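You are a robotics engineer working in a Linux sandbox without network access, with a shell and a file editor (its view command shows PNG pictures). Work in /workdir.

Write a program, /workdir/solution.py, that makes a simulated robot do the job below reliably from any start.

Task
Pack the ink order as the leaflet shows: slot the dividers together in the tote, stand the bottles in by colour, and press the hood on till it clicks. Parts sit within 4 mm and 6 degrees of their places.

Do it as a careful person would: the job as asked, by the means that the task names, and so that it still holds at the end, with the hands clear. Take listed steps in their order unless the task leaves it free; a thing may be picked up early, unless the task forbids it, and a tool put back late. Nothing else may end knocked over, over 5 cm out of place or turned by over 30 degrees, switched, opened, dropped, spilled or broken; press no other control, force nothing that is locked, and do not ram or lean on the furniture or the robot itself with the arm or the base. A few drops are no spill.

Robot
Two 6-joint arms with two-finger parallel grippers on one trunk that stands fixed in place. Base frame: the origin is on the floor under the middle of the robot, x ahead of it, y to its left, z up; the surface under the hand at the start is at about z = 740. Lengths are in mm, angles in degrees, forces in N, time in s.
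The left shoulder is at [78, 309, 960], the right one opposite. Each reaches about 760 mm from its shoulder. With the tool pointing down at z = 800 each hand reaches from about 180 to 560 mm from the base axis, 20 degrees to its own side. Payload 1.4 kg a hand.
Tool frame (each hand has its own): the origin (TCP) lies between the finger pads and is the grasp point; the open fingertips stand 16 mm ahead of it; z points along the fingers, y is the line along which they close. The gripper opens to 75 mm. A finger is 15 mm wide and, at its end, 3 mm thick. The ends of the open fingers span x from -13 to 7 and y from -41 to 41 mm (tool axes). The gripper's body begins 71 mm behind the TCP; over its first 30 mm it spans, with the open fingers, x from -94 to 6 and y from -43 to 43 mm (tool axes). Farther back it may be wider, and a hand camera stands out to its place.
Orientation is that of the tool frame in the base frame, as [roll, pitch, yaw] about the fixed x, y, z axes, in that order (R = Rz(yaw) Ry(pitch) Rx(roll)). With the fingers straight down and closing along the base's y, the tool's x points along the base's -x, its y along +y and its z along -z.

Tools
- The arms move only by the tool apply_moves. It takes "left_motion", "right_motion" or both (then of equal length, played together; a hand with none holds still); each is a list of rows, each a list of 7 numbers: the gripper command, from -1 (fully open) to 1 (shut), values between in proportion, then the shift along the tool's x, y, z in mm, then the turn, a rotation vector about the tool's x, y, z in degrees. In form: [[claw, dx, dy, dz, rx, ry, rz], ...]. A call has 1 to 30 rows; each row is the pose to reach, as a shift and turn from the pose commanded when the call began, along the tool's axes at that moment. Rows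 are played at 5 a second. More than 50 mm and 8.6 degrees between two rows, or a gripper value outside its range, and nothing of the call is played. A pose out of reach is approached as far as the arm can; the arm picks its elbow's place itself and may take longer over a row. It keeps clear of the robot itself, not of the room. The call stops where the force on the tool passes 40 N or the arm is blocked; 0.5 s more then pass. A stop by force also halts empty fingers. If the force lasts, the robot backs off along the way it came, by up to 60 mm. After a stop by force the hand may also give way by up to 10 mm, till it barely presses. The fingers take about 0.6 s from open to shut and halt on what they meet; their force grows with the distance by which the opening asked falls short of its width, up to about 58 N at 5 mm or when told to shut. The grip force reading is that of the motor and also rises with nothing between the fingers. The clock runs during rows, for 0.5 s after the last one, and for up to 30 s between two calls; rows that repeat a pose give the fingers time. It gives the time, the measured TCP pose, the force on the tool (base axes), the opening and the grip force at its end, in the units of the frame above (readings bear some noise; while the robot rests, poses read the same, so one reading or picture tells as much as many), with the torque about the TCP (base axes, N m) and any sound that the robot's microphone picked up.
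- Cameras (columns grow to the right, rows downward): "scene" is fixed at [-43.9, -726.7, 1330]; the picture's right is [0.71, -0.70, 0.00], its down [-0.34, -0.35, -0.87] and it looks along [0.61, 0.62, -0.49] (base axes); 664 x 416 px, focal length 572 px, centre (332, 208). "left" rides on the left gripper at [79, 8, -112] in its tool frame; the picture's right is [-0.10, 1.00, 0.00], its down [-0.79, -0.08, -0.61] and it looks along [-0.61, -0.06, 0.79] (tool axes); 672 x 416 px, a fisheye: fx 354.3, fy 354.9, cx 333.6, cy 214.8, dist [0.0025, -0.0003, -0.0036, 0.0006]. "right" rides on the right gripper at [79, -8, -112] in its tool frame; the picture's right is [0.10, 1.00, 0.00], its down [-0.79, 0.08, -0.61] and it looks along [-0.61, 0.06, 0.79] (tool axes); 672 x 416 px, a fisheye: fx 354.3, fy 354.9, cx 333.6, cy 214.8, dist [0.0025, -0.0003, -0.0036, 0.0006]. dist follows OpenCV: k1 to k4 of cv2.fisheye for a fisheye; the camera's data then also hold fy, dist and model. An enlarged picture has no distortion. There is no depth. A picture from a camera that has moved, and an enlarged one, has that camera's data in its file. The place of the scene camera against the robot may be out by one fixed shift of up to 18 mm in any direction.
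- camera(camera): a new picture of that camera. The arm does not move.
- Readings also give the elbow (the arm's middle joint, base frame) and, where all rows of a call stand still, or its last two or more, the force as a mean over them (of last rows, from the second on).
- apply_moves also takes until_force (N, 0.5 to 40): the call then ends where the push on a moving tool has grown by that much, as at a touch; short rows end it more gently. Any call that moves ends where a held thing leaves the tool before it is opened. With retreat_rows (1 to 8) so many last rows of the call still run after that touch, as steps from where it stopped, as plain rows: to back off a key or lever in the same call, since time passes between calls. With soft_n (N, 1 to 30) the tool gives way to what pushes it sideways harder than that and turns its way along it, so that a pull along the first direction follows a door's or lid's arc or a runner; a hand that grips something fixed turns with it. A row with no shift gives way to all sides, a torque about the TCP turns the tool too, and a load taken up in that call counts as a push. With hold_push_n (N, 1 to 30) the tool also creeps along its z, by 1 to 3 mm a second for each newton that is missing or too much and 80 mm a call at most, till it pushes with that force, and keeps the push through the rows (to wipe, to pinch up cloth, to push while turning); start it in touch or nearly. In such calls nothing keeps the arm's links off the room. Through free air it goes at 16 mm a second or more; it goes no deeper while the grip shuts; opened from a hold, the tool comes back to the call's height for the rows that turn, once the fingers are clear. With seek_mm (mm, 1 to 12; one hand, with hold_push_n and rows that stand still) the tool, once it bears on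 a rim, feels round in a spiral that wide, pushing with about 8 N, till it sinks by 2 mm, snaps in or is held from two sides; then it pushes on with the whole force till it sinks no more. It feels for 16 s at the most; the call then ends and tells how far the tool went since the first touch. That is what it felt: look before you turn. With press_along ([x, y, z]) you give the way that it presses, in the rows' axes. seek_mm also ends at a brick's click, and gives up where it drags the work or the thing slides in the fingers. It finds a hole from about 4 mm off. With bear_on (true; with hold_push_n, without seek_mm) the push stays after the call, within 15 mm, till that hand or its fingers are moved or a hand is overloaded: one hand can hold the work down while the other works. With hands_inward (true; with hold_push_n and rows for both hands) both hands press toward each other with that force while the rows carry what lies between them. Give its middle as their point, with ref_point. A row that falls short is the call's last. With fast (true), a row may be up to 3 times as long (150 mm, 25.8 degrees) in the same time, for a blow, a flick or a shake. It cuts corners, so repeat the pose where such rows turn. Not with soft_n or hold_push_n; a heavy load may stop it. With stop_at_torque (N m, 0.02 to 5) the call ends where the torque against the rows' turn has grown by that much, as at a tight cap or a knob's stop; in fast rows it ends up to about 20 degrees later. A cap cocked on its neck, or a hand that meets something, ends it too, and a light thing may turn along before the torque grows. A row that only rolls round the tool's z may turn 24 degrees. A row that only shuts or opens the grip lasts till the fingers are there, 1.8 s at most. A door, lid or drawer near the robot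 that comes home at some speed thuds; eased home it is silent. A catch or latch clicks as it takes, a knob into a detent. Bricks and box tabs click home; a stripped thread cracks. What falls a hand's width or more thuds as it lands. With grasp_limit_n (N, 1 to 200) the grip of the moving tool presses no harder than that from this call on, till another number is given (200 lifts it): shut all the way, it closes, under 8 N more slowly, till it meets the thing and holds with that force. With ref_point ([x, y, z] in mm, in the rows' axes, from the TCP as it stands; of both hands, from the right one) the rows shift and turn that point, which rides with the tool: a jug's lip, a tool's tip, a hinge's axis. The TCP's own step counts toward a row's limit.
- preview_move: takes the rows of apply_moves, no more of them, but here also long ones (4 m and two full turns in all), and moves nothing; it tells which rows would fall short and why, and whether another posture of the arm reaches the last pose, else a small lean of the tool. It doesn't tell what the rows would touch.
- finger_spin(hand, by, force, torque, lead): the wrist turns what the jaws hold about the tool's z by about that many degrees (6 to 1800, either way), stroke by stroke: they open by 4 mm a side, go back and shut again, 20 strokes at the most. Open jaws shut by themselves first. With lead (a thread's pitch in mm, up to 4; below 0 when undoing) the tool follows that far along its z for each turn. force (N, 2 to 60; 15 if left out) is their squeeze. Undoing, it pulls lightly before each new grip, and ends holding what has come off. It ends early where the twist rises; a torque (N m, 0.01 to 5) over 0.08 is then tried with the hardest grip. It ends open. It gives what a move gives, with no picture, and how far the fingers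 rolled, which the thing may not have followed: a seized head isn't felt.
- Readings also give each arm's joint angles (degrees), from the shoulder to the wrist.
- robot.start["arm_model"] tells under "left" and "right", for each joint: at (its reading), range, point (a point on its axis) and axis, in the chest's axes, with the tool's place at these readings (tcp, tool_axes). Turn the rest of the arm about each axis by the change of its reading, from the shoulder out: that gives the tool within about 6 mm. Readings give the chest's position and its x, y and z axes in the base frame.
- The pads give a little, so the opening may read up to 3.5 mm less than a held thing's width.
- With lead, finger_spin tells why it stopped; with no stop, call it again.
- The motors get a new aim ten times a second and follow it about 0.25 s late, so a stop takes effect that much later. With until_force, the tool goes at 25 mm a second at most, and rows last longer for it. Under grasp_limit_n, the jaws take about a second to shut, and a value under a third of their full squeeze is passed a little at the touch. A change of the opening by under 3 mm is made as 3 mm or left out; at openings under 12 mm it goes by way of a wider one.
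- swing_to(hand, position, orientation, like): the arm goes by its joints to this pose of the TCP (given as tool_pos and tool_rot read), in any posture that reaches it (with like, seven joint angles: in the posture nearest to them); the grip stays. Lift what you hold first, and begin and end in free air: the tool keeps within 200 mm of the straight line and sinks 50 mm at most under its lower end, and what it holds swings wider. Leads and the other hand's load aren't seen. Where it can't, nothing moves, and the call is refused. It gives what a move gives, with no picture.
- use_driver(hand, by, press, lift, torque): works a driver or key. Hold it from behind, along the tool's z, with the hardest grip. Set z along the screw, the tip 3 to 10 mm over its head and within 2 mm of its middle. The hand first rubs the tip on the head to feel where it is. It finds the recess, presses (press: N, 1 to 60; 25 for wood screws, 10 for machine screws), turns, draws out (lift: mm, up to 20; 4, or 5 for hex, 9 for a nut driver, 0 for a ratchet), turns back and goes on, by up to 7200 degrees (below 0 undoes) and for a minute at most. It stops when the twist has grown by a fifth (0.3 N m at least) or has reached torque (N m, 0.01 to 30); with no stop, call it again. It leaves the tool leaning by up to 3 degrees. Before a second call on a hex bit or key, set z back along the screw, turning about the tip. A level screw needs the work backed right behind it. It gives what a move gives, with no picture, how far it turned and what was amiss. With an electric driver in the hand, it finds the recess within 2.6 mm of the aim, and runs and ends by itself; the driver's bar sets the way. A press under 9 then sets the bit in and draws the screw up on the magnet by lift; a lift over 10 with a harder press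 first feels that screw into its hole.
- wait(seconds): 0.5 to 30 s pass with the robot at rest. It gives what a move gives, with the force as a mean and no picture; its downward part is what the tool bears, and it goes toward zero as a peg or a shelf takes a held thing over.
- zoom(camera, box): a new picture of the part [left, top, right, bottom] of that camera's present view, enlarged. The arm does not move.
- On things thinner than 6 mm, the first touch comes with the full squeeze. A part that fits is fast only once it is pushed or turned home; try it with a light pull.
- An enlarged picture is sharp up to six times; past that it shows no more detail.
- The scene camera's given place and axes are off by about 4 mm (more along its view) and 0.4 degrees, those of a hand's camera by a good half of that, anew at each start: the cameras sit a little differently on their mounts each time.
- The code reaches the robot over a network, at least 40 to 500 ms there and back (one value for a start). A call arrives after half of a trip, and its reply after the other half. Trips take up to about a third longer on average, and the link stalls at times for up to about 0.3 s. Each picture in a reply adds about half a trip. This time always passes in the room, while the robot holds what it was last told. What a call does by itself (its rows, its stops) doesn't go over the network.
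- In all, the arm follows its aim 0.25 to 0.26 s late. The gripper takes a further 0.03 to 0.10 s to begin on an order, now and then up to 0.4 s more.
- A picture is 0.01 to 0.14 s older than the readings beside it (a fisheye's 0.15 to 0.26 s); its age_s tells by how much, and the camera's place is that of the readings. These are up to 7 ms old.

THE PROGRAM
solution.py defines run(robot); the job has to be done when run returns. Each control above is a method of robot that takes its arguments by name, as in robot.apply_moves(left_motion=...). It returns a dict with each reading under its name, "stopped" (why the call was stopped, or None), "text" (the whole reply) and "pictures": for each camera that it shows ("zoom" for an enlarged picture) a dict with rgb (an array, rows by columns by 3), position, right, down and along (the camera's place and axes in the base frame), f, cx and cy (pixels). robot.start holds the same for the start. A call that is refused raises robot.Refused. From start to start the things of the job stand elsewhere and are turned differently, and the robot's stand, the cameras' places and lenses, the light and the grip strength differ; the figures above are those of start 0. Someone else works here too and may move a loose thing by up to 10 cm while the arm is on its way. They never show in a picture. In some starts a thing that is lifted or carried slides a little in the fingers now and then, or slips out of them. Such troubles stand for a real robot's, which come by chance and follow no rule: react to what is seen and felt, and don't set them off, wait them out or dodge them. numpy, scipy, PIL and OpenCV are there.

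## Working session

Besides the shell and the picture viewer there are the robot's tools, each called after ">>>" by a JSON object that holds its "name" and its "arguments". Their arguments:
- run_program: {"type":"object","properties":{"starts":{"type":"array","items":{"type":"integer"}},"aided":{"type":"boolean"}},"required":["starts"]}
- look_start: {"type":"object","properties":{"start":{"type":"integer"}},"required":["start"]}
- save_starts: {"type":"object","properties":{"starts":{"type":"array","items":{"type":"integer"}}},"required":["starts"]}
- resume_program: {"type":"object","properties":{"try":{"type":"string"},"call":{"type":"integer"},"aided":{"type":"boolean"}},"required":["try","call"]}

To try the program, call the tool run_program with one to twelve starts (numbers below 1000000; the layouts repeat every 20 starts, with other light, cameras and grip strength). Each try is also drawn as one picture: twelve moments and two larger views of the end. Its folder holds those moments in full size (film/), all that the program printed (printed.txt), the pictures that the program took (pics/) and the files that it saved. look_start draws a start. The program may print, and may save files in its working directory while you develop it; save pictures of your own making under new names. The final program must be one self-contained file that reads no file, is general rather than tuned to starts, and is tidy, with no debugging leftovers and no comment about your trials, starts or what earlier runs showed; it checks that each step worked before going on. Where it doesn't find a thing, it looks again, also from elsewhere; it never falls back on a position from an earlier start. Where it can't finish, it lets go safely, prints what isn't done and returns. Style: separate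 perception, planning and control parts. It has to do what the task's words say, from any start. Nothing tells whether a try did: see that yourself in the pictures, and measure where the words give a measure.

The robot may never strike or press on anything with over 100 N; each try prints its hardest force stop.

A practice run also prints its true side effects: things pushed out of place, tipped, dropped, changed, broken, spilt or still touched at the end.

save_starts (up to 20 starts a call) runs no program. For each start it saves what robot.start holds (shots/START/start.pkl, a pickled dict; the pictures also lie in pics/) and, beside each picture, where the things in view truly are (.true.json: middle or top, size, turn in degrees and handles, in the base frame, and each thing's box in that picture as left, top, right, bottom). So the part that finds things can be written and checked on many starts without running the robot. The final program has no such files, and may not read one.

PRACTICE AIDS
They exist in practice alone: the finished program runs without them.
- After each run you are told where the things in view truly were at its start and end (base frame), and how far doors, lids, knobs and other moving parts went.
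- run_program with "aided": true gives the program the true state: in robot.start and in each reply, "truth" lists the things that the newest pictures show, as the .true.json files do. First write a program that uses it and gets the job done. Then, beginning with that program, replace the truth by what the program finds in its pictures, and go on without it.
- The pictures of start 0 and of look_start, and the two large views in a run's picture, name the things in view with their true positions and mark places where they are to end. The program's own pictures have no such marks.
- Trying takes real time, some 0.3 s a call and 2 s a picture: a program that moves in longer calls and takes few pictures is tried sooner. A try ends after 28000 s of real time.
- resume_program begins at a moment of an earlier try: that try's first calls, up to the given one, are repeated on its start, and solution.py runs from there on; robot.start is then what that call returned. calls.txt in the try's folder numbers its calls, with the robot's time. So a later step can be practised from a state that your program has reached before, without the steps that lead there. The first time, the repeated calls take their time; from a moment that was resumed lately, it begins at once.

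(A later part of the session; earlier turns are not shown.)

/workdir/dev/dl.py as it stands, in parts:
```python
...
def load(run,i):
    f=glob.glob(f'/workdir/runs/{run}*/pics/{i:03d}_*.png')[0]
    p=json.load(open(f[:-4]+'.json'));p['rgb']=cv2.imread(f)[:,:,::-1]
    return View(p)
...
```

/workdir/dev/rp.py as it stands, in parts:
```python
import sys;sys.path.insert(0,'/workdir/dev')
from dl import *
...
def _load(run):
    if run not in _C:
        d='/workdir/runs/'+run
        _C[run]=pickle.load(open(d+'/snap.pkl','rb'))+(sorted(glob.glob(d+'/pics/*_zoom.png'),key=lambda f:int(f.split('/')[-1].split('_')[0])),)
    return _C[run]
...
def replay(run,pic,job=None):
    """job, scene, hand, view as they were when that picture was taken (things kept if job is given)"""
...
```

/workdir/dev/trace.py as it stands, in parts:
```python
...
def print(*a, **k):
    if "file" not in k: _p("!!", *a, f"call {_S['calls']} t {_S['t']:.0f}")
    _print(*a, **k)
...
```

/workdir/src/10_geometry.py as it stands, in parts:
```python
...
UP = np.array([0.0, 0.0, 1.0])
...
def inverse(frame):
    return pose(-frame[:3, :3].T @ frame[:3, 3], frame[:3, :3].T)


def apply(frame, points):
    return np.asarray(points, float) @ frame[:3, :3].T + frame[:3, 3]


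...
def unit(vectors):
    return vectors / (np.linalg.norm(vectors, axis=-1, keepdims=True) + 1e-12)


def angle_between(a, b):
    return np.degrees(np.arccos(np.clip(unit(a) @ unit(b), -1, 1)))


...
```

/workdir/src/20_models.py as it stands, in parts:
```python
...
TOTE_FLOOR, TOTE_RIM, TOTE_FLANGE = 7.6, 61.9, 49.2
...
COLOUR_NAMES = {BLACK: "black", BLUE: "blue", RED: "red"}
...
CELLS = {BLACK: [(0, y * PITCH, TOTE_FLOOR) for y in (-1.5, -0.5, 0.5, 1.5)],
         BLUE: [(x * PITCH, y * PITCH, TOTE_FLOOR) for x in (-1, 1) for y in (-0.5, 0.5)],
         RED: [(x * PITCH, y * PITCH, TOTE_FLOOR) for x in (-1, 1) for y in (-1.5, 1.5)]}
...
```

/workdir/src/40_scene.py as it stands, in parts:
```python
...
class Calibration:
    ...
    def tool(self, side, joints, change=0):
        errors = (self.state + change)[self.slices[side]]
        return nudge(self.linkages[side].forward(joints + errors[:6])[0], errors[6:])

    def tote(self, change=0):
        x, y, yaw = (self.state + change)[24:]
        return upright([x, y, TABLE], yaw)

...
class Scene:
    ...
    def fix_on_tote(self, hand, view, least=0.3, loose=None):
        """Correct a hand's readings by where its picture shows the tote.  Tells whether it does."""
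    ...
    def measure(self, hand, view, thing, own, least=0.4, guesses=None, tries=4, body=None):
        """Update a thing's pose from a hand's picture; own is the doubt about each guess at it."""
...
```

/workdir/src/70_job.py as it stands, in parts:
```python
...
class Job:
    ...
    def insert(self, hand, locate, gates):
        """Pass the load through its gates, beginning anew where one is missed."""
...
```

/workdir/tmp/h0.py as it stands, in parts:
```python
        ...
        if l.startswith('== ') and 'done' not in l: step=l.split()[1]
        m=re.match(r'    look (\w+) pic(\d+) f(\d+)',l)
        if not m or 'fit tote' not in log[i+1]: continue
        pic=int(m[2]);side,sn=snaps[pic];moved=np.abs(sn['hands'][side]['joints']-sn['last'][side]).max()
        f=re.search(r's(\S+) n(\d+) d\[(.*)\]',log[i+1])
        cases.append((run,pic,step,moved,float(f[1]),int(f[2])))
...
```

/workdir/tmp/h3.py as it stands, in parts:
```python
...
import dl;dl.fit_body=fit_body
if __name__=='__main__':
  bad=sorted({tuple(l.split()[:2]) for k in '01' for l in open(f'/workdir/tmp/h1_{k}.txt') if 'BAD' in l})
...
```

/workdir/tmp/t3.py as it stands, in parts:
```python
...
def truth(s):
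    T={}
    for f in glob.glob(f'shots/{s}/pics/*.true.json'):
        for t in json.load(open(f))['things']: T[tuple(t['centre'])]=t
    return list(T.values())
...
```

>>> {"name": "run_program", "arguments": {"starts": [70,72,74,75,76,71,73,78,79,63,62,61], "aided": true}}

```text
start 70: the program ran to its end; ended at 1267 s after 593 calls; force stops 0; side effects: none; picture: runs/027_start70/film.png
truly, at the start (base frame, mm): short divider middle [520.0, 162.0, 782.0], turned 9.0 degrees; short divider middle [514.0, 200.0, 782.0], turned 9.0 degrees; short divider middle [509.0, 237.0, 782.0], turned 9.0 degrees; long divider middle [503.0, 275.0, 782.0], turned 9.0 degrees; long divider middle [497.0, 312.0, 782.0], turned 9.0 degrees; red ink bottle middle [521.0, -267.0, 791.0], turned -89.0 degrees; blue ink bottle middle [370.0, -162.0, 791.0], turned -79.0 degrees; blue ink bottle middle [363.0, -354.0, 791.0], turned -28.0 degrees; red ink bottle middle [642.0, -196.0, 791.0], turned -13.0 degrees; black ink bottle middle [344.0, -240.0, 791.0], turned -33.0 degrees; black ink bottle middle [518.0, -333.0, 791.0], turned 11.0 degrees; black ink bottle middle [439.0, -325.0, 791.0], turned 73.0 degrees; black ink bottle middle [681.0, -283.0, 791.0], turned 72.0 degrees; red ink bottle middle [493.0, -454.0, 791.0], turned 108.0 degrees; blue ink bottle middle [646.0, -435.0, 791.0], turned 138.0 degrees; blue ink bottle middle [546.0, -182.0, 791.0], turned 139.0 degrees
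truly, at the end (base frame, mm): short divider middle [534.0, 40.0, 784.0], turned 1.0 degrees; short divider middle [534.0, -10.0, 784.0], turned 0.0 degrees; short divider middle [534.0, -60.0, 784.0], turned -1.0 degrees; long divider middle [509.0, -10.0, 784.0], turned -90.0 degrees; long divider middle [559.0, -10.0, 784.0], turned -90.0 degrees; red ink bottle middle [485.0, -83.0, 799.0], turned -130.0 degrees; blue ink bottle middle [583.0, -34.0, 799.0], turned -93.0 degrees; blue ink bottle middle [583.0, 12.0, 799.0], turned 10.0 degrees; red ink bottle middle [484.0, 62.0, 799.0], turned 33.0 degrees; black ink bottle middle [535.0, 66.0, 799.0], turned -1.0 degrees; black ink bottle middle [533.0, -35.0, 799.0], turned 86.0 degrees; black ink bottle middle [533.0, 13.0, 799.0], turned 114.0 degrees; black ink bottle middle [532.0, -87.0, 799.0], turned 90.0 degrees; red ink bottle middle [582.0, 66.0, 799.0], turned 126.0 degrees; blue ink bottle middle [483.0, -34.0, 799.0], turned 158.0 degrees; blue ink bottle middle [482.0, 13.0, 799.0], turned 153.0 degrees
The order is packed.
calls 594 t 1266.9 cpu 264

start 72: the program ran to its end; ended at 1375 s after 627 calls; force stops 0; side effects: none; picture: runs/027_start72/film.png
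truly, at the start (base frame, mm): short divider middle [535.0, 112.0, 782.0], turned 6.0 degrees; short divider middle [531.0, 150.0, 782.0], turned 6.0 degrees; short divider middle [528.0, 188.0, 782.0], turned 6.0 degrees; long divider middle [524.0, 225.0, 782.0], turned 6.0 degrees; long divider middle [520.0, 263.0, 782.0], turned 6.0 degrees; red ink bottle middle [518.0, -310.0, 791.0], turned -80.0 degrees; blue ink bottle middle [378.0, -132.0, 791.0], turned -69.0 degrees; blue ink bottle middle [318.0, -396.0, 791.0], turned -72.0 degrees; red ink bottle middle [646.0, -223.0, 791.0], turned -4.0 degrees; black ink bottle middle [389.0, -280.0, 791.0], turned 4.0 degrees; black ink bottle middle [515.0, -388.0, 791.0], turned 25.0 degrees; black ink bottle middle [433.0, -400.0, 791.0], turned 44.0 degrees; black ink bottle middle [605.0, -313.0, 791.0], turned 55.0 degrees; red ink bottle middle [468.0, -494.0, 791.0], turned 101.0 degrees; blue ink bottle middle [673.0, -386.0, 791.0], turned 79.0 degrees; blue ink bottle middle [574.0, -237.0, 791.0], turned 131.0 degrees
truly, at the end (base frame, mm): short divider middle [534.0, -10.0, 784.0], turned 0.0 degrees; short divider middle [534.0, -61.0, 784.0], turned -1.0 degrees; short divider middle [534.0, -110.0, 784.0], turned 0.0 degrees; long divider middle [509.0, -60.0, 784.0], turned -90.0 degrees; long divider middle [559.0, -60.0, 784.0], turned -90.0 degrees; red ink bottle middle [483.0, -133.0, 799.0], turned -104.0 degrees; blue ink bottle middle [481.0, -37.0, 799.0], turned -81.0 degrees; blue ink bottle middle [583.0, -36.0, 799.0], turned -38.0 degrees; red ink bottle middle [483.0, 13.0, 799.0], turned -25.0 degrees; black ink bottle middle [533.0, 14.0, 799.0], turned 33.0 degrees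; black ink bottle middle [535.0, -87.0, 799.0], turned 106.0 degrees; black ink bottle middle [535.0, -38.0, 799.0], turned 135.0 degrees; black ink bottle middle [534.0, -133.0, 799.0], turned 126.0 degrees; red ink bottle middle [582.0, 14.0, 799.0], turned 123.0 degrees; blue ink bottle middle [482.0, -85.0, 799.0], turned 79.0 degrees; blue ink bottle middle [583.0, -86.0, 799.0], turned 139.0 degrees
Setback with the blue bottles: the blue bottle slipped out of the fingers.
Setback with the red bottles: the red bottle slipped out of the fingers.
Setback with the hood: the hood slipped out of the fingers.
Setback with the hood: the hood slipped out of the fingers.
The order is packed.
calls 628 t 1375.3 cpu 284

start 74: the program ran to its end; ended at 1252 s after 614 calls; force stops 0; side effects: none; picture: runs/027_start74/film.png
truly, at the start (base frame, mm): short divider middle [469.0, 214.0, 782.0], turned 4.0 degrees; short divider middle [466.0, 252.0, 782.0], turned 4.0 degrees; short divider middle [463.0, 290.0, 782.0], turned 4.0 degrees; long divider middle [461.0, 328.0, 782.0], turned 4.0 degrees; long divider middle [458.0, 366.0, 782.0], turned 4.0 degrees; red ink bottle middle [500.0, -212.0, 791.0], turned -92.0 degrees; blue ink bottle middle [382.0, -143.0, 791.0], turned -44.0 degrees; blue ink bottle middle [346.0, -314.0, 791.0], turned -11.0 degrees; red ink bottle middle [589.0, -140.0, 791.0], turned -24.0 degrees; black ink bottle middle [370.0, -219.0, 791.0], turned 7.0 degrees; black ink bottle middle [519.0, -282.0, 791.0], turned 23.0 degrees; black ink bottle middle [424.0, -305.0, 791.0], turned 45.0 degrees; black ink bottle middle [590.0, -214.0, 791.0], turned 71.0 degrees; red ink bottle middle [522.0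, -381.0, 791.0], turned 95.0 degrees; blue ink bottle middle [706.0, -340.0, 791.0], turned 130.0 degrees; blue ink bottle middle [477.0, -136.0, 791.0], turned 148.0 degrees
truly, at the end (base frame, mm): short divider middle [534.0, 91.0, 784.0], turned 1.0 degrees; short divider middle [534.0, 41.0, 784.0], turned 1.0 degrees; short divider middle [534.0, -10.0, 784.0], turned 0.0 degrees; long divider middle [559.0, 41.0, 784.0], turned -90.0 degrees; long divider middle [509.0, 41.0, 784.0], turned -90.0 degrees; red ink bottle middle [582.0, 116.0, 799.0], turned -51.0 degrees; blue ink bottle middle [582.0, 67.0, 799.0], turned -14.0 degrees; blue ink bottle middle [582.0, 14.0, 799.0], turned 4.0 degrees; red ink bottle middle [482.0, 112.0, 799.0], turned 2.0 degrees; black ink bottle middle [533.0, 115.0, 799.0], turned 47.0 degrees; black ink bottle middle [531.0, -33.0, 799.0], turned 80.0 degrees; black ink bottle middle [532.0, 15.0, 799.0], turned 99.0 degrees; black ink bottle middle [533.0, 65.0, 799.0], turned 120.0 degrees; red ink bottle middle [483.0, -35.0, 799.0], turned 100.0 degrees; blue ink bottle middle [482.0, 13.0, 799.0], turned 142.0 degrees; blue ink bottle middle [482.0, 64.0, 799.0], turned 166.0 degrees
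The order is packed.
calls 615 t 1251.8 cpu 462

start 75: the program ran to its end; ended at 1298 s after 583 calls; force stops 0; side effects: none; picture: runs/027_start75/film.png
truly, at the start (base frame, mm): short divider middle [520.0, 152.0, 782.0], turned 1.0 degrees; short divider middle [520.0, 190.0, 782.0], turned 1.0 degrees; short divider middle [519.0, 228.0, 782.0], turned 1.0 degrees; long divider middle [519.0, 266.0, 782.0], turned 1.0 degrees; long divider middle [519.0, 304.0, 782.0], turned 1.0 degrees; red ink bottle middle [512.0, -263.0, 791.0], turned -87.0 degrees; blue ink bottle middle [370.0, -182.0, 791.0], turned -81.0 degrees; blue ink bottle middle [385.0, -426.0, 791.0], turned -78.0 degrees; red ink bottle middle [651.0, -188.0, 791.0], turned -16.0 degrees; black ink bottle middle [361.0, -260.0, 791.0], turned 33.0 degrees; black ink bottle middle [434.0, -263.0, 791.0], turned 2.0 degrees; black ink bottle middle [481.0, -339.0, 791.0], turned 45.0 degrees; black ink bottle middle [600.0, -265.0, 791.0], turned 77.0 degrees; red ink bottle middle [489.0, -445.0, 791.0], turned 65.0 degrees; blue ink bottle middle [695.0, -414.0, 791.0], turned 99.0 degrees; blue ink bottle middle [508.0, -192.0, 791.0], turned 150.0 degrees
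truly, at the end (base frame, mm): short divider middle [534.0, 38.0, 784.0], turned 0.0 degrees; short divider middle [534.0, -12.0, 784.0], turned 0.0 degrees; short divider middle [534.0, -62.0, 784.0], turned -1.0 degrees; long divider middle [509.0, -12.0, 784.0], turned -90.0 degrees; long divider middle [559.0, -12.0, 784.0], turned -90.0 degrees; red ink bottle middle [483.0, -85.0, 799.0], turned -138.0 degrees; blue ink bottle middle [582.0, 11.0, 799.0], turned -67.0 degrees; blue ink bottle middle [582.0, -37.0, 799.0], turned -46.0 degrees; red ink bottle middle [481.0, 60.0, 799.0], turned 22.0 degrees; black ink bottle middle [533.0, 62.0, 799.0], turned 62.0 degrees; black ink bottle middle [533.0, -37.0, 799.0], turned 23.0 degrees; black ink bottle middle [535.0, -85.0, 799.0], turned 122.0 degrees; black ink bottle middle [535.0, 15.0, 799.0], turned 154.0 degrees; red ink bottle middle [582.0, 61.0, 799.0], turned 90.0 degrees; blue ink bottle middle [484.0, -38.0, 799.0], turned -172.0 degrees; blue ink bottle middle [483.0, 10.0, 799.0], turned -164.0 degrees
The order is packed.
calls 584 t 1298.2 cpu 479

start 76: the program ran to its end; ended at 1148 s after 574 calls; force stops 0; side effects: none; picture: runs/027_start76/film.png
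truly, at the start (base frame, mm): short divider middle [532.0, 160.0, 782.0], turned -6.0 degrees; short divider middle [536.0, 198.0, 782.0], turned -6.0 degrees; short divider middle [540.0, 236.0, 782.0], turned -6.0 degrees; long divider middle [544.0, 274.0, 782.0], turned -6.0 degrees; long divider middle [548.0, 311.0, 782.0], turned -6.0 degrees; red ink bottle middle [508.0, -267.0, 791.0], turned -92.0 degrees; blue ink bottle middle [361.0, -132.0, 791.0], turned -55.0 degrees; blue ink bottle middle [360.0, -293.0, 791.0], turned -8.0 degrees; red ink bottle middle [590.0, -190.0, 791.0], turned -21.0 degrees; black ink bottle middle [408.0, -219.0, 791.0], turned -11.0 degrees; black ink bottle middle [515.0, -338.0, 791.0], turned 25.0 degrees; black ink bottle middle [439.0, -338.0, 791.0], turned 74.0 degrees; black ink bottle middle [579.0, -262.0, 791.0], turned 76.0 degrees; red ink bottle middle [500.0, -431.0, 791.0], turned 65.0 degrees; blue ink bottle middle [584.0, -452.0, 791.0], turned 110.0 degrees; blue ink bottle middle [494.0, -199.0, 791.0], turned 140.0 degrees
truly, at the end (base frame, mm): short divider middle [534.0, 40.0, 784.0], turned 2.0 degrees; short divider middle [534.0, -10.0, 784.0], turned -1.0 degrees; short divider middle [534.0, -60.0, 784.0], turned 0.0 degrees; long divider middle [559.0, -10.0, 784.0], turned -90.0 degrees; long divider middle [509.0, -11.0, 784.0], turned -90.0 degrees; red ink bottle middle [481.0, 61.0, 799.0], turned -47.0 degrees; blue ink bottle middle [583.0, 12.0, 799.0], turned -55.0 degrees; blue ink bottle middle [582.0, -36.0, 799.0], turned 2.0 degrees; red ink bottle middle [582.0, 66.0, 799.0], turned -39.0 degrees; black ink bottle middle [534.0, 64.0, 799.0], turned 19.0 degrees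; black ink bottle middle [534.0, 13.0, 799.0], turned 86.0 degrees; black ink bottle middle [532.0, -38.0, 799.0], turned 144.0 degrees; black ink bottle middle [533.0, -86.0, 799.0], turned 155.0 degrees; red ink bottle middle [582.0, -86.0, 799.0], turned 113.0 degrees; blue ink bottle middle [483.0, 14.0, 799.0], turned 168.0 degrees; blue ink bottle middle [483.0, -36.0, 799.0], turned 156.0 degrees
Setback with the red bottles: the red bottle slipped out of the fingers.
The order is packed.
calls 575 t 1147.6 cpu 352

start 71: the program ran to its end; ended at 1206 s after 638 calls; force stops 0; side effects: none; picture: runs/027_start71/film.png
truly, at the start (base frame, mm): short divider middle [544.0, 114.0, 782.0], turned 4.0 degrees; short divider middle [542.0, 152.0, 782.0], turned 4.0 degrees; short divider middle [539.0, 190.0, 782.0], turned 4.0 degrees; long divider middle [537.0, 228.0, 782.0], turned 4.0 degrees; long divider middle [534.0, 266.0, 782.0], turned 4.0 degrees; red ink bottle middle [515.0, -314.0, 791.0], turned -90.0 degrees; blue ink bottle middle [359.0, -119.0, 791.0], turned -95.0 degrees; blue ink bottle middle [325.0, -336.0, 791.0], turned -73.0 degrees; red ink bottle middle [599.0, -237.0, 791.0], turned -31.0 degrees; black ink bottle middle [332.0, -221.0, 791.0], turned -15.0 degrees; black ink bottle middle [516.0, -380.0, 791.0], turned 28.0 degrees; black ink bottle middle [429.0, -351.0, 791.0], turned 35.0 degrees; black ink bottle middle [607.0, -306.0, 791.0], turned 83.0 degrees; red ink bottle middle [500.0, -504.0, 791.0], turned 104.0 degrees; blue ink bottle middle [625.0, -500.0, 791.0], turned 130.0 degrees; blue ink bottle middle [504.0, -243.0, 791.0], turned 165.0 degrees
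truly, at the end (base frame, mm): short divider middle [534.0, -11.0, 784.0], turned 2.0 degrees; short divider middle [534.0, -61.0, 784.0], turned 0.0 degrees; short divider middle [534.0, -111.0, 784.0], turned 1.0 degrees; long divider middle [509.0, -61.0, 784.0], turned -90.0 degrees; long divider middle [559.0, -60.0, 784.0], turned -90.0 degrees; red ink bottle middle [486.0, -138.0, 799.0], turned -7.0 degrees; blue ink bottle middle [583.0, -84.0, 799.0], turned -132.0 degrees; blue ink bottle middle [483.0, -38.0, 799.0], turned -20.0 degrees; red ink bottle middle [583.0, 16.0, 799.0], turned -44.0 degrees; black ink bottle middle [535.0, 13.0, 799.0], turned 4.0 degrees; black ink bottle middle [535.0, -137.0, 799.0], turned 113.0 degrees; black ink bottle middle [533.0, -87.0, 799.0], turned 100.0 degrees; black ink bottle middle [535.0, -37.0, 799.0], turned 134.0 degrees; red ink bottle middle [584.0, -137.0, 799.0], turned 171.0 degrees; blue ink bottle middle [482.0, -87.0, 799.0], turned 166.0 degrees; blue ink bottle middle [584.0, -38.0, 799.0], turned -176.0 degrees
The order is packed.
calls 639 t 1205.8 cpu 338

start 73: the program ran to its end; ended at 1160 s after 591 calls; force stops 0; side effects: none; picture: runs/027_start73/film.png
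truly, at the start (base frame, mm): short divider middle [546.0, 70.0, 782.0], turned -2.0 degrees; short divider middle [547.0, 108.0, 782.0], turned -2.0 degrees; short divider middle [549.0, 146.0, 782.0], turned -2.0 degrees; long divider middle [550.0, 184.0, 782.0], turned -2.0 degrees; long divider middle [551.0, 222.0, 782.0], turned -2.0 degrees; red ink bottle middle [509.0, -367.0, 791.0], turned -101.0 degrees; blue ink bottle middle [324.0, -192.0, 791.0], turned -30.0 degrees; blue ink bottle middle [444.0, -515.0, 791.0], turned -32.0 degrees; red ink bottle middle [600.0, -281.0, 791.0], turned -7.0 degrees; black ink bottle middle [408.0, -339.0, 791.0], turned -13.0 degrees; black ink bottle middle [515.0, -438.0, 791.0], turned 25.0 degrees; black ink bottle middle [384.0, -425.0, 791.0], turned 32.0 degrees; black ink bottle middle [620.0, -353.0, 791.0], turned 78.0 degrees; red ink bottle middle [515.0, -532.0, 791.0], turned 99.0 degrees; blue ink bottle middle [664.0, -544.0, 791.0], turned 110.0 degrees; blue ink bottle middle [487.0, -296.0, 791.0], turned 160.0 degrees
truly, at the end (base frame, mm): short divider middle [534.0, -160.0, 784.0], turned -2.0 degrees; short divider middle [534.0, -60.0, 784.0], turned 1.0 degrees; short divider middle [534.0, -109.0, 784.0], turned 0.0 degrees; long divider middle [509.0, -110.0, 784.0], turned -90.0 degrees; long divider middle [559.0, -110.0, 784.0], turned -90.0 degrees; red ink bottle middle [481.0, -181.0, 799.0], turned -125.0 degrees; blue ink bottle middle [582.0, -85.0, 799.0], turned -41.0 degrees; blue ink bottle middle [582.0, -134.0, 799.0], turned -10.0 degrees; red ink bottle middle [582.0, -184.0, 799.0], turned -36.0 degrees; black ink bottle middle [533.0, -83.0, 799.0], turned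 67.0 degrees; black ink bottle middle [532.0, -37.0, 799.0], turned 78.0 degrees; black ink bottle middle [533.0, -136.0, 799.0], turned 65.0 degrees; black ink bottle middle [534.0, -183.0, 799.0], turned 36.0 degrees; red ink bottle middle [582.0, -36.0, 799.0], turned 114.0 degrees; blue ink bottle middle [484.0, -135.0, 799.0], turned 144.0 degrees; blue ink bottle middle [483.0, -86.0, 799.0], turned -171.0 degrees
Setback with the red bottles: the red bottle slipped out of the fingers.
The order is packed.
calls 592 t 1159.5 cpu 260

start 78: the program ran to its end; ended at 1085 s after 602 calls; force stops 0; side effects: none; picture: runs/027_start78/film.png
truly, at the start (base frame, mm): short divider middle [549.0, 160.0, 782.0], turned 7.0 degrees; short divider middle [544.0, 198.0, 782.0], turned 7.0 degrees; short divider middle [539.0, 235.0, 782.0], turned 7.0 degrees; long divider middle [534.0, 273.0, 782.0], turned 7.0 degrees; long divider middle [530.0, 311.0, 782.0], turned 7.0 degrees; red ink bottle middle [523.0, -260.0, 791.0], turned -98.0 degrees; blue ink bottle middle [423.0, -174.0, 791.0], turned -37.0 degrees; blue ink bottle middle [380.0, -427.0, 791.0], turned -78.0 degrees; red ink bottle middle [632.0, -188.0, 791.0], turned 6.0 degrees; black ink bottle middle [363.0, -268.0, 791.0], turned -30.0 degrees; black ink bottle middle [515.0, -336.0, 791.0], turned 22.0 degrees; black ink bottle middle [405.0, -346.0, 791.0], turned 68.0 degrees; black ink bottle middle [600.0, -259.0, 791.0], turned 66.0 degrees; red ink bottle middle [470.0, -451.0, 791.0], turned 112.0 degrees; blue ink bottle middle [662.0, -438.0, 791.0], turned 96.0 degrees; blue ink bottle middle [502.0, -183.0, 791.0], turned 136.0 degrees
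truly, at the end (base frame, mm): short divider middle [534.0, 39.0, 784.0], turned 0.0 degrees; short divider middle [534.0, -11.0, 784.0], turned 1.0 degrees; short divider middle [534.0, -61.0, 784.0], turned 0.0 degrees; long divider middle [509.0, -11.0, 784.0], turned -90.0 degrees; long divider middle [559.0, -11.0, 784.0], turned -90.0 degrees; red ink bottle middle [484.0, -85.0, 799.0], turned -149.0 degrees; blue ink bottle middle [582.0, -37.0, 799.0], turned -51.0 degrees; blue ink bottle middle [582.0, 13.0, 799.0], turned -26.0 degrees; red ink bottle middle [483.0, 62.0, 799.0], turned 51.0 degrees; black ink bottle middle [535.0, 66.0, 799.0], turned -10.0 degrees; black ink bottle middle [534.0, -87.0, 799.0], turned 88.0 degrees; black ink bottle middle [532.0, -38.0, 799.0], turned 128.0 degrees; black ink bottle middle [535.0, 15.0, 799.0], turned 96.0 degrees; red ink bottle middle [582.0, 63.0, 799.0], turned 130.0 degrees; blue ink bottle middle [483.0, -36.0, 799.0], turned 106.0 degrees; blue ink bottle middle [482.0, 11.0, 799.0], turned 157.0 degrees
The order is packed.
calls 603 t 1085.4 cpu 245

start 79: the program ran to its end; ended at 1491 s after 705 calls; force stops 0; side effects: none; picture: runs/027_start79/film.png
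truly, at the start (base frame, mm): short divider middle [531.0, 111.0, 782.0], turned 6.0 degrees; short divider middle [527.0, 149.0, 782.0], turned 6.0 degrees; short divider middle [523.0, 187.0, 782.0], turned 6.0 degrees; long divider middle [519.0, 225.0, 782.0], turned 6.0 degrees; long divider middle [516.0, 263.0, 782.0], turned 6.0 degrees; red ink bottle middle [554.0, -312.0, 791.0], turned -101.0 degrees; blue ink bottle middle [366.0, -166.0, 791.0], turned -57.0 degrees; blue ink bottle middle [466.0, -479.0, 791.0], turned -55.0 degrees; red ink bottle middle [641.0, -236.0, 791.0], turned -30.0 degrees; black ink bottle middle [389.0, -252.0, 791.0], turned -20.0 degrees; black ink bottle middle [457.0, -299.0, 791.0], turned -11.0 degrees; black ink bottle middle [463.0, -402.0, 791.0], turned 49.0 degrees; black ink bottle middle [714.0, -319.0, 791.0], turned 56.0 degrees; red ink bottle middle [567.0, -481.0, 791.0], turned 91.0 degrees; blue ink bottle middle [715.0, -481.0, 791.0], turned 105.0 degrees; blue ink bottle middle [526.0, -244.0, 791.0], turned 167.0 degrees
truly, at the end (base frame, mm): short divider middle [584.0, -110.0, 784.0], turned -1.0 degrees; short divider middle [584.0, -11.0, 784.0], turned 0.0 degrees; short divider middle [584.0, -61.0, 784.0], turned 1.0 degrees; long divider middle [559.0, -61.0, 784.0], turned -90.0 degrees; long divider middle [609.0, -61.0, 784.0], turned -90.0 degrees; red ink bottle middle [632.0, 18.0, 799.0], turned -44.0 degrees; blue ink bottle middle [632.0, -86.0, 799.0], turned -75.0 degrees; blue ink bottle middle [533.0, -39.0, 799.0], turned -25.0 degrees; red ink bottle middle [533.0, 13.0, 799.0], turned 14.0 degrees; black ink bottle middle [584.0, 14.0, 799.0], turned -1.0 degrees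; black ink bottle middle [583.0, -36.0, 799.0], turned 46.0 degrees; black ink bottle middle [585.0, -84.0, 799.0], turned 110.0 degrees; black ink bottle middle [582.0, -136.0, 799.0], turned 93.0 degrees; red ink bottle middle [535.0, -135.0, 799.0], turned 65.0 degrees; blue ink bottle middle [532.0, -86.0, 799.0], turned 156.0 degrees; blue ink bottle middle [633.0, -36.0, 799.0], turned 166.0 degrees
Setback with the blue bottles: the blue bottle slipped out of the fingers.
The order is packed.
calls 706 t 1490.8 cpu 488

start 63: the program ran to its end; ended at 1085 s after 603 calls; force stops 0; side effects: none; picture: runs/027_start63/film.png
truly, at the start (base frame, mm): short divider middle [522.0, 120.0, 782.0], turned 3.0 degrees; short divider middle [520.0, 158.0, 782.0], turned 3.0 degrees; short divider middle [518.0, 196.0, 782.0], turned 3.0 degrees; long divider middle [516.0, 234.0, 782.0], turned 3.0 degrees; long divider middle [514.0, 272.0, 782.0], turned 3.0 degrees; red ink bottle middle [504.0, -312.0, 791.0], turned -94.0 degrees; blue ink bottle middle [357.0, -145.0, 791.0], turned -39.0 degrees; blue ink bottle middle [326.0, -376.0, 791.0], turned -45.0 degrees; red ink bottle middle [669.0, -205.0, 791.0], turned 10.0 degrees; black ink bottle middle [376.0, -230.0, 791.0], turned -23.0 degrees; black ink bottle middle [515.0, -393.0, 791.0], turned 18.0 degrees; black ink bottle middle [436.0, -310.0, 791.0], turned 62.0 degrees; black ink bottle middle [652.0, -305.0, 791.0], turned 90.0 degrees; red ink bottle middle [421.0, -420.0, 791.0], turned 76.0 degrees; blue ink bottle middle [562.0, -489.0, 791.0], turned 84.0 degrees; blue ink bottle middle [528.0, -242.0, 791.0], turned 128.0 degrees
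truly, at the end (base frame, mm): short divider middle [534.0, -10.0, 784.0], turned 0.0 degrees; short divider middle [534.0, -60.0, 784.0], turned 0.0 degrees; short divider middle [534.0, -110.0, 784.0], turned 0.0 degrees; long divider middle [509.0, -60.0, 784.0], turned -90.0 degrees; long divider middle [559.0, -61.0, 784.0], turned -90.0 degrees; red ink bottle middle [581.0, -136.0, 799.0], turned -77.0 degrees; blue ink bottle middle [482.0, -86.0, 799.0], turned -46.0 degrees; blue ink bottle middle [583.0, -36.0, 799.0], turned 6.0 degrees; red ink bottle middle [482.0, 15.0, 799.0], turned -5.0 degrees; black ink bottle middle [534.0, -34.0, 799.0], turned 29.0 degrees; black ink bottle middle [532.0, -85.0, 799.0], turned 51.0 degrees; black ink bottle middle [533.0, 15.0, 799.0], turned 81.0 degrees; black ink bottle middle [534.0, -135.0, 799.0], turned 121.0 degrees; red ink bottle middle [582.0, 14.0, 799.0], turned 90.0 degrees; blue ink bottle middle [582.0, -85.0, 799.0], turned 112.0 degrees; blue ink bottle middle [483.0, -37.0, 799.0], turned 163.0 degrees
The order is packed.
calls 604 t 1084.5 cpu 314

start 62: the program ran to its end; ended at 1481 s after 690 calls; force stops 0; side effects: none; picture: runs/027_start62/film.png
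truly, at the start (base frame, mm): short divider middle [525.0, 161.0, 782.0], turned -2.0 degrees; short divider middle [526.0, 199.0, 782.0], turned -2.0 degrees; short divider middle [527.0, 237.0, 782.0], turned -2.0 degrees; long divider middle [528.0, 275.0, 782.0], turned -2.0 degrees; long divider middle [529.0, 313.0, 782.0], turned -2.0 degrees; red ink bottle middle [515.0, -264.0, 791.0], turned -90.0 degrees; blue ink bottle middle [335.0, -121.0, 791.0], turned -94.0 degrees; blue ink bottle middle [341.0, -345.0, 791.0], turned -48.0 degrees; red ink bottle middle [594.0, -191.0, 791.0], turned -17.0 degrees; black ink bottle middle [344.0, -187.0, 791.0], turned -13.0 degrees; black ink bottle middle [385.0, -263.0, 791.0], turned 24.0 degrees; black ink bottle middle [420.0, -379.0, 791.0], turned 40.0 degrees; black ink bottle middle [598.0, -260.0, 791.0], turned 83.0 degrees; red ink bottle middle [495.0, -414.0, 791.0], turned 110.0 degrees; blue ink bottle middle [691.0, -286.0, 791.0], turned 92.0 degrees; blue ink bottle middle [508.0, -200.0, 791.0], turned 111.0 degrees
truly, at the end (base frame, mm): short divider middle [534.0, 40.0, 784.0], turned 1.0 degrees; short divider middle [534.0, -10.0, 784.0], turned 1.0 degrees; short divider middle [534.0, -60.0, 784.0], turned 0.0 degrees; long divider middle [559.0, -10.0, 784.0], turned -90.0 degrees; long divider middle [509.0, -10.0, 784.0], turned -90.0 degrees; red ink bottle middle [585.0, -85.0, 799.0], turned -79.0 degrees; blue ink bottle middle [482.0, 15.0, 799.0], turned -121.0 degrees; blue ink bottle middle [583.0, 16.0, 799.0], turned -5.0 degrees; red ink bottle middle [582.0, 64.0, 799.0], turned -33.0 degrees; black ink bottle middle [532.0, 14.0, 799.0], turned 20.0 degrees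; black ink bottle middle [534.0, -83.0, 799.0], turned 68.0 degrees; black ink bottle middle [534.0, 65.0, 799.0], turned 92.0 degrees; black ink bottle middle [535.0, -35.0, 799.0], turned 163.0 degrees; red ink bottle middle [483.0, -83.0, 799.0], turned 88.0 degrees; blue ink bottle middle [483.0, -35.0, 799.0], turned 89.0 degrees; blue ink bottle middle [583.0, -37.0, 799.0], turned 121.0 degrees
Setback with the black bottles: the black bottle slipped out of the fingers.
Setback with the black bottles: the black bottle slipped out of the fingers.
Setback with the red bottles: the red bottle slipped out of the fingers.
The order is packed.
calls 691 t 1480.4 cpu 306

start 61: the program ran to its end; ended at 1116 s after 622 calls; force stops 0; side effects: none; picture: runs/027_start61/film.png
truly, at the start (base frame, mm): short divider middle [526.0, 156.0, 782.0], turned 7.0 degrees; short divider middle [522.0, 194.0, 782.0], turned 7.0 degrees; short divider middle [517.0, 232.0, 782.0], turned 7.0 degrees; long divider middle [512.0, 269.0, 782.0], turned 7.0 degrees; long divider middle [507.0, 307.0, 782.0], turned 7.0 degrees; red ink bottle middle [511.0, -264.0, 791.0], turned -87.0 degrees; blue ink bottle middle [328.0, -131.0, 791.0], turned -31.0 degrees; blue ink bottle middle [435.0, -421.0, 791.0], turned -42.0 degrees; red ink bottle middle [613.0, -183.0, 791.0], turned -4.0 degrees; black ink bottle middle [421.0, -195.0, 791.0], turned -31.0 degrees; black ink bottle middle [515.0, -343.0, 791.0], turned 25.0 degrees; black ink bottle middle [380.0, -303.0, 791.0], turned 77.0 degrees; black ink bottle middle [594.0, -266.0, 791.0], turned 82.0 degrees; red ink bottle middle [512.0, -438.0, 791.0], turned 112.0 degrees; blue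 ink bottle middle [666.0, -398.0, 791.0], turned 96.0 degrees; blue ink bottle middle [521.0, -197.0, 791.0], turned 145.0 degrees
truly, at the end (base frame, mm): short divider middle [534.0, 40.0, 784.0], turned -1.0 degrees; short divider middle [534.0, -10.0, 784.0], turned 0.0 degrees; short divider middle [534.0, -60.0, 784.0], turned -1.0 degrees; long divider middle [509.0, -10.0, 784.0], turned -90.0 degrees; long divider middle [559.0, -10.0, 784.0], turned -90.0 degrees; red ink bottle middle [484.0, -82.0, 799.0], turned -131.0 degrees; blue ink bottle middle [583.0, -38.0, 799.0], turned -37.0 degrees; blue ink bottle middle [483.0, -35.0, 799.0], turned -13.0 degrees; red ink bottle middle [481.0, 63.0, 799.0], turned 17.0 degrees; black ink bottle middle [534.0, -86.0, 799.0], turned 29.0 degrees; black ink bottle middle [532.0, -37.0, 799.0], turned 80.0 degrees; black ink bottle middle [532.0, 63.0, 799.0], turned 117.0 degrees; black ink bottle middle [535.0, 16.0, 799.0], turned 153.0 degrees; red ink bottle middle [582.0, 67.0, 799.0], turned -159.0 degrees; blue ink bottle middle [583.0, 15.0, 799.0], turned 136.0 degrees; blue ink bottle middle [483.0, 14.0, 799.0], turned 146.0 degrees
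The order is packed.
calls 623 t 1116.0 cpu 290
```

```bash
cd /workdir && export OMP_NUM_THREADS=1 && python - <<'E'
import pickle
T=pickle.load(open('/workdir/runs/027_start70/truth.pkl','rb'))
print(len(T),list(T)[:6])
k=[k for k in T if k[1]][100]
print(k,T[k] if not isinstance(T[k],dict) else T[k].keys())
print({t['name'] for v in T.values() for t in (v if isinstance(v,list) else v['things'])})
E
grep -n "== set_bottle\|stands\|gate\|enter" runs/027_start70/log.txt | sed -n 20,70p
```

```text
523 [(0, False), (1, True), (1, False), (2, True), (2, False), (3, True)]
(101, True) [{'name': 'short divider', 'centre': [534.0, 40.0, 784.0], 'size': [147.0, 3.0, 72.0], 'yaw': -1.0, 'tilt': 0, 'foot_top_z': [748.0, 820.0]}, {'name': 'short divider', 'centre': [534.0, -11.0, 784.0], 'size': [147.0, 3.0, 72.0], 'yaw': 0.0, 'tilt': 0, 'foot_top_z': [748.0, 820.0]}, {'name': 'short divider', 'centre': [534.0, -60.0, 784.0], 'size': [147.0, 3.0, 72.0], 'yaw': 0.0, 'tilt': 2, 'foot_top_z': [748.0, 820.0]}, {'name': 'long divider', 'centre': [508.0, -10.0, 784.0], 'size': [197.0, 3.0, 72.0], 'yaw': -90.0, 'tilt': 0, 'foot_top_z': [748.0, 820.0]}, {'name': 'long divider', 'centre': [559.0, -10.0, 784.0], 'size': [197.0, 3.0, 72.0], 'yaw': -90.0, 'tilt': 0, 'foot_top_z': [748.0, 820.0]}, {'name': 'red ink bottle', 'centre': [521.0, -267.0, 791.0], 'size': [43.0, 43.0, 102.0], 'yaw': -89.0, 'tilt': 0, 'foot_top_z': [740.0, 842.0]}, {'name': 'blue ink bottle', 'centre': [370.0, -162.0, 791.0], 'size': [43.0, 43.0, 102.0], 'yaw': -79.0, 'tilt': 0, 'foot_top_z': [740.0, 842.0]}, {'name': 'blue ink bottle', 'centre': [363.0, -354.0, 791.0], 'size': [43.0, 43.0, 102.0], 'yaw': -28.0, 'tilt': 0, 'foot_top_z': [740.0, 842.0]}, {'name': 'red ink bottle', 'centre': [642.0, -196.0, 791.0], 'size':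 [43.0, 43.0, 102.0], 'yaw': -13.0, 'tilt': 0, 'foot_top_z': [740.0, 842.0]}, {'name': 'black ink bottle', 'centre': [535.0, 66.0, 799.0], 'size': [43.0, 43.0, 102.0], 'yaw': -1.0, 'tilt': 0, 'foot_top_z': [748.0, 850.0]}, {'name': 'black ink bottle', 'centre': [518.0, -333.0, 791.0], 'size': [43.0, 43.0, 102.0], 'yaw': 11.0, 'tilt': 0, 'foot_top_z': [740.0, 842.0]}, {'name': 'black ink bottle', 'centre': [531.0, 12.0, 799.0], 'size': [43.0, 43.0, 102.0], 'yaw': 114.0, 'tilt': 0, 'foot_top_z': [748.0, 850.0]}, {'name': 'black ink bottle', 'centre': [681.0, -283.0, 791.0], 'size': [43.0, 43.0, 102.0], 'yaw': 72.0, 'tilt': 0, 'foot_top_z': [740.0, 842.0]}, {'name': 'red ink bottle', 'centre': [493.0, -454.0, 791.0], 'size': [43.0, 43.0, 102.0], 'yaw': 108.0, 'tilt': 0, 'foot_top_z': [740.0, 842.0]}, {'name': 'blue ink bottle', 'centre': [646.0, -435.0, 791.0], 'size': [43.0, 43.0, 102.0], 'yaw': 138.0, 'tilt': 0, 'foot_top_z': [740.0, 842.0]}, {'name': 'blue ink bottle', 'centre': [546.0, -182.0, 791.0], 'size': [43.0, 43.0, 102.0], 'yaw': 139.0, 'tilt': 0, 'foot_top_z': [740.0, 842.0]}]
{'long divider', 'short divider', 'red ink bottle', 'black ink bottle', 'blue ink bottle'}
368:  gate[0 0 0] land[-5.5 3.9 18.6 1.4 1.1 -0.6]
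374:  gate[0 0 0] land[-0.0 0.3 5.4 0.9 -0.1 -0.2]
380:  gate[0 0 0] land[-0.9 -0.7 -8.0 1.0 0.3 0.3]
381:  enter True
440:== set_bottle black bottle call 158 t 335
445:  gate[0 0 0] land[-16.7 -5.3 33.2 -0.0 4.2 -0.5]
451:  gate[0 0 0] land[-4.6 -0.3 1.6 0.4 2.2 2.1]
457:  gate[0 0 0] land[-6.0 -0.7 -0.4 0.2 2.2 2.0]
463:  gate[0 0 0] land[-7.7 -0.9 -0.5 0.1 2.5 2.0]
469:  gate[0 0 0] land[-11.1 -0.7 8.2 0.1 3.1 2.0]
475:  gate[0 0 0] land[-4.5 -0.1 3.6 0.4 1.9 1.6]
481:  gate[0 0 0] land[-0.3 -0.7 4.1 0.3 1.2 1.5]
487:  gate[0 0 0] land[-0.8 -0.2 -6.2 -0.4 2.4 1.7]
488:  enter True
493:  gate[0 0 0] land[-4.0 0.1 7.1 -0.1 1.1 0.3]
499:  gate[0 0 0] land[-3.6 0.0 4.2 0.0 1.2 0.3]
505:  gate[0 0 0] land[-2.3 0.2 5.1 0.2 1.1 0.3]
511:  gate[0 0 0] land[-2.5 -0.4 5.3 0.0 1.2 0.2]
517:  gate[0 0 0] land[0.2 -0.8 6.6 -0.0 1.1 -0.0]
523:  gate[0 0 0] land[-1.0 -1.4 0.9 -0.4 1.2 -0.1]
524:  enter True
529:  stands bla [0.8 0.8 -0.1]
534:  stands bla [1.0 0.8 -0.5]
535:== set_bottle done: black bottle in tote frame [1.0 75.8 7.1 -0.2 0.3 42.3] base [530.8 61.9 747.1]
557:== set_bottle black bottle call 200 t 408
562:  gate[0 0 0] land[-13.2 4.6 42.8 -0.1 5.4 -0.3]
568:  gate[0 0 0] land[0.1 0.2 6.7 -1.3 3.5 0.9]
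574:  gate[0 0 0] land[0.3 -0.3 -8.6 -1.4 4.3 0.9]
575:  enter True
580:  gate[0 0 0] land[-0.3 0.2 8.0 0.3 -0.5 0.2]
586:  gate[0 0 0] land[-0.4 0.5 2.4 0.2 -0.6 0.0]
587:  enter True
592:  stands bla [-1.5 -1.0 -0.6]
597:  stands bla [-1.9 -1.6 -0.9]
598:== set_bottle done: black bottle in tote frame [-1.9 23.4 6.7 -0.0 -0.1 41.4] base [526.8 8.7 746.7]
620:== set_bottle black bottle call 224 t 457
625:  gate[0 0 0] land[-13.0 6.2 45.1 2.3 5.0 -0.2]
631:  gate[0 0 0] land[-2.0 -1.0 5.4 0.2 2.5 4.6]
637:  gate[0 0 0] land[-3.1 -0.7 -1.1 0.2 1.9 5.7]
643:  gate[0 0 0] land[-4.2 0.1 2.3 0.1 2.0 5.8]
649:  gate[0 0 0] land[-1.5 1.3 2.3 -0.3 0.6 9.3]
655:  gate[0 0 0] land[-0.4 1.1 2.2 -0.5 0.3 10.9]
661:  gate[0 0 0] land[-1.3 0.4 -4.7 -0.7 0.5 11.0]
662:  enter True
667:  gate[0 0 0] land[-1.7 3.5 6.5 -0.1 1.5 0.4]
673:  gate[0 0 0] land[-0.8 1.7 6.6 -0.3 0.5 3.3]
679:  gate[0 0 0] land[-0.7 0.2 5.5 -0.8 0.6 4.3]
685:  gate[0 0 0] land[-1.6 1.3 1.6 -0.6 0.7 4.4]
686:  enter True
691:  stands bla [-0.6 0.3 0.0]
696:  stands bla [-0.6 0.3 -0.3]
```

```bash
cd /workdir && export OMP_NUM_THREADS=1 && cat > tmp/acc.py <<'E'
import sys;sys.path.insert(0,'/workdir/dev')
from rp import *
import re
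def tote_of(T):
    last=T[max(k for k in T if k[1])];d=[t['centre'] for t in last if 'divider' in t['name']]
    c=np.mean(d,0);return np.array([534+50*round((c[0]-534)/50),-10+50*round((c[1]+10)/50)])
def true_off(things,centre,colour,cell):
    b=[np.array(t['centre'][:2])-centre-cell[:2] for t in things if COLOUR_NAMES[colour] in t['name'] and abs(t['centre'][2]-799)<9]
    b=[x for x in b if np.abs(x).max()<15]
    return b[0] if b else np.full(2,np.nan)
def rows(tag):
  out=[]
  for d in sorted(glob.glob(f'/workdir/runs/{tag}_start*')):
    run=d.split('/')[-1];log=open(d+'/log.txt').read().split('\n');T=pickle.load(open(d+'/truth.pkl','rb'));snaps=pickle.load(open(d+'/snap.pkl','rb'))[0]
    centre=tote_of(T);last=T[max(k for k in T if k[1])];st=[]
    for l in log:
        m=re.match(r'    look (\w+) pic(\d+)',l)
        if m: pic=int(m[2])
        if l.startswith('== set_bottle') and 'done' not in l: st=[]
        if l.startswith('  stands'): st.append((pic,np.array(re.search(r'\[(.*)\]',l)[1].split(),float)[:2]))
        if l.startswith('== set_bottle done'):
            p=np.array(re.search(r'\[(.*?)\]',l)[1].split(),float);colour={v:k for k,v in COLOUR_NAMES.items()}[l.split()[3]]
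            cell=np.array(min(CELLS[colour],key=lambda c:np.linalg.norm(c-p[:3])))
            job,sc,h,v=replay(run,st[0][0]-1);sc.fix_on_tote(h,v);sc.measure(h,v,h.load,[1.5,1.5,1.5,1,1,.1],.3)
            f=inverse(sc.tote.frame)@h.load.frame;tool=inverse(sc.tote.frame)@h.frame
            out.append(dict(run=run,pic=st[0][0],cell=cell[:2],side=h.side,head=unit(tool[:2,2]),lean=angle_between(tool[:3,2],-UP),base=f[:2,3]-cell[:2],mid=apply(f,[0,0,51])[:2]-cell[:2],z=f[2,3]-TOTE_FLOOR,
               t0=true_off(T[st[0][0]-1,True],centre,colour,cell),s1=st[0][1],s2=st[1][1],t1=true_off(T[st[0][0],True],centre,colour,cell),t2=true_off(T[st[1][0],True],centre,colour,cell),end=true_off(last,centre,colour,cell)))
  return out
if __name__=='__main__':
    R=rows(sys.argv[1]);pickle.dump(R,open('/workdir/tmp/acc.pkl','wb'))
E
python tmp/acc.py 027 && python - <<'E'
import pickle,numpy as np
np.set_printoptions(precision=2,suppress=True,linewidth=170)
R=pickle.load(open('/workdir/tmp/acc.pkl','rb'));R=[r for r in R if np.isfinite(r['end']).all() and np.isfinite(r['t0']).all()]
A=lambda k:np.array([r[k] for r in R]);H=A('head');L=H[:,::-1]*[-1,1]
def st(n,v): 
    w=np.c_[(v*H).sum(1),(v*L).sum(1)];print(f'{n:12s} xy mean',np.nanmean(v,0),'sd',np.nanstd(v,0),' along/left mean',np.nanmean(w,0),'sd',np.nanstd(w,0),' max %.1f'%np.nanmax(np.linalg.norm(v,axis=1)))
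print(len(R))
for k in('base','mid','t0','t1','t2','end','s1','s2'): st(k,A(k))
st('mid-t0',A('mid')-A('t0'));st('t1-t0',A('t1')-A('t0'));st('s1-t1',A('s1')-A('t1'));st('s2-t2',A('s2')-A('t2'));st('end-t2',A('end')-A('t2'));st('t1-base',A('t1')-A('base'))
e=np.linalg.norm(A('end'),axis=1);print([(t,int((e>t).sum())) for t in(2,3,3.5,4,4.5)])
for r in R:
    if np.linalg.norm(r['end'])>3.5: print(r['run'][-2:],r['pic'],r['cell'],'lean%.0f'%r['lean'],'base',r['base'].round(1),'mid',r['mid'].round(1),'z%.1f'%r['z'],'t0',r['t0'],'t1',r['t1'],'s1',r['s1'],'s2',r['s2'],'end',r['end'])
E
```

```text
132
base         xy mean [ 0.13 -0.1 ] sd [1.25 1.01]  along/left mean [ 0.09 -0.02] sd [1.36 0.86]  max 5.7
mid          xy mean [0.64 0.11] sd [1.3  1.09]  along/left mean [ 0.81 -0.08] sd [1.36 0.9 ]  max 6.5
t0           xy mean [-0.92 -0.84] sd [1.3  1.54]  along/left mean [-1.3  -0.41] sd [1.54 1.17]  max 5.8
t1           xy mean [-1.47 -0.85] sd [1.37 1.89]  along/left mean [-2.05 -0.19] sd [1.61 1.23]  max 5.8
t2           xy mean [-1.47 -0.85] sd [1.37 1.89]  along/left mean [-2.05 -0.19] sd [1.61 1.23]  max 5.8
end          xy mean [-1.23 -0.83] sd [1.12 1.71]  along/left mean [-1.78 -0.25] sd [1.37 1.14]  max 5.8
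s1           xy mean [-0.26  0.06] sd [0.87 0.93]  along/left mean [-0.33  0.11] sd [1.   0.75]  max 4.7
s2           xy mean [-0.66 -0.19] sd [1.14 1.29]  along/left mean [-0.88  0.03] sd [1.35 0.93]  max 4.5
mid-t0       xy mean [1.57 0.95] sd [1.62 1.59]  along/left mean [2.11 0.34] sd [1.8  0.84]  max 10.9
t1-t0        xy mean [-0.55 -0.01] sd [1.1  1.03]  along/left mean [-0.75  0.23] sd [1.18 0.76]  max 6.4
s1-t1        xy mean [1.21 0.9 ] sd [1.   1.52]  along/left mean [1.73 0.29] sd [1.22 1.02]  max 5.8
s2-t2        xy mean [0.81 0.66] sd [0.7  1.09]  along/left mean [1.18 0.21] sd [0.86 0.77]  max 4.4
end-t2       xy mean [0.23 0.02] sd [0.61 0.55]  along/left mean [ 0.27 -0.06] sd [0.62 0.53]  max 3.2
t1-base      xy mean [-1.6  -0.75] sd [1.62 1.97]  along/left mean [-2.15 -0.17] sd [2.   0.98]  max 10.6
[(2, 80), (3, 25), (3.5, 18), (4, 10), (4.5, 5)]
61 226 [-50.  75.] lean32 base [-0.5  0.8] mid [0.7 0.7] z-0.7 t0 [-1. -1.] t1 [-3. -2.] s1 [0. 0.] s2 [-2.2 -0.8] end [-3. -2.]
70 182 [-50.  25.] lean26 base [-0.7 -0.5] mid [ 0.1 -0.4] z-0.6 t0 [-1. -1.] t1 [-3. -2.] s1 [-1.7 -1.1] s2 [-2.1 -1.2] end [-3. -2.]
71 217 [-50. -75.] lean21 base [ 0.8 -0.7] mid [ 0.1 -0.3] z1.8 t0 [ 0. -3.] t1 [ 2. -3.] s1 [0. 0.] s2 [ 1.4 -2.1] end [ 2. -3.]
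72 177 [-50.  25.] lean22 base [-1.  -1.4] mid [ 0.5 -1.1] z-2.7 t0 [-3. -2.] t1 [-3. -2.] s1 [-2.1 -1.5] s2 [-2.1 -1.5] end [-3. -2.]
73 240 [-50. -75.] lean21 base [ 4.8 -2.1] mid [ 6.2 -1.8] z2.1 t0 [2. 1.] t1 [-3.  5.] s1 [-2.3  4.1] s2 [-2.5  3.8] end [-3.  4.]
74 131 [  0. -75.] lean33 base [-2.4  2.6] mid [-1.9  2.9] z2.2 t0 [-2.  3.] t1 [-3.  3.] s1 [-2.4  3. ] s2 [-2.3  3.1] end [-3.  2.]
74 222 [-50.  75.] lean41 base [-0.8 -1.1] mid [1.  0.5] z-1.4 t0 [-2. -3.] t1 [-3. -3.] s1 [0. 0.] s2 [0. 0.] end [-3. -3.]
75 81 [ 0. 75.] lean41 base [-2.5 -2.2] mid [-1.2 -2.1] z0.1 t0 [-1. -4.] t1 [-2. -3.] s1 [-0.7 -0.2] s2 [-0.7 -0.5] end [-2. -3.]
75 143 [50. 25.] lean45 base [ 1.  -0.4] mid [2.1 0.1] z-2.1 t0 [-2. -4.] t1 [-2. -4.] s1 [0. 0.] s2 [-1.3 -1.3] end [-2. -4.]
75 169 [-50.  25.] lean25 base [-0.3 -0. ] mid [0.5 1.1] z-0.3 t0 [ 0. -3.] t1 [-1. -5.] s1 [0. 0.] s2 [-0.8 -2.2] end [-1. -5.]
75 201 [50. 75.] lean53 base [ 0.9 -0. ] mid [1.3 0.2] z2.9 t0 [-2. -4.] t1 [-2. -4.] s1 [0. 0.] s2 [-0. -1.] end [-2. -4.]
75 250 [-50.  75.] lean35 base [-0.6  0. ] mid [1.4 0.6] z0.6 t0 [-1. -4.] t1 [-3. -5.] s1 [0. 0.] s2 [-2.  -1.7] end [-3. -5.]
76 111 [  0. -25.] lean30 base [-0.2  0.3] mid [-0.1  0.1] z-0.3 t0 [-2. -3.] t1 [-2. -3.] s1 [-1.1 -1.7] s2 [-1.2 -1.7] end [-2. -3.]
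76 245 [-50.  75.] lean33 base [-1.2 -1.4] mid [-0.7 -0.8] z2.9 t0 [-2. -3.] t1 [-3. -4.] s1 [0. 0.] s2 [-2.2 -2.8] end [-3. -4.]
78 121 [  0. -25.] lean32 base [-0.5  0.2] mid [0.  0.7] z-0.3 t0 [-1. -2.] t1 [-3. -4.] s1 [-1.5 -1.4] s2 [-1.6 -1.7] end [-3. -3.]
78 180 [-50.  25.] lean27 base [0.6 0.4] mid [1.4 0.5] z2.7 t0 [-1. -3.] t1 [-3. -4.] s1 [-1.8 -1.5] s2 [-2.1 -2. ] end [-3. -4.]
79 239 [-50.  25.] lean39 base [-1.7 -3.2] mid [-2.1 -3. ] z1.3 t0 [-1. -3.] t1 [-1. -4.] s1 [-0.3 -1.3] s2 [-0.6 -2.1] end [-1. -4.]
79 260 [50. 75.] lean50 base [-1.3 -0.3] mid [-0.4 -0.4] z0.7 t0 [0. 3.] t1 [-3.  3.] s1 [0. 0.] s2 [0. 0.] end [-2.  3.]
```

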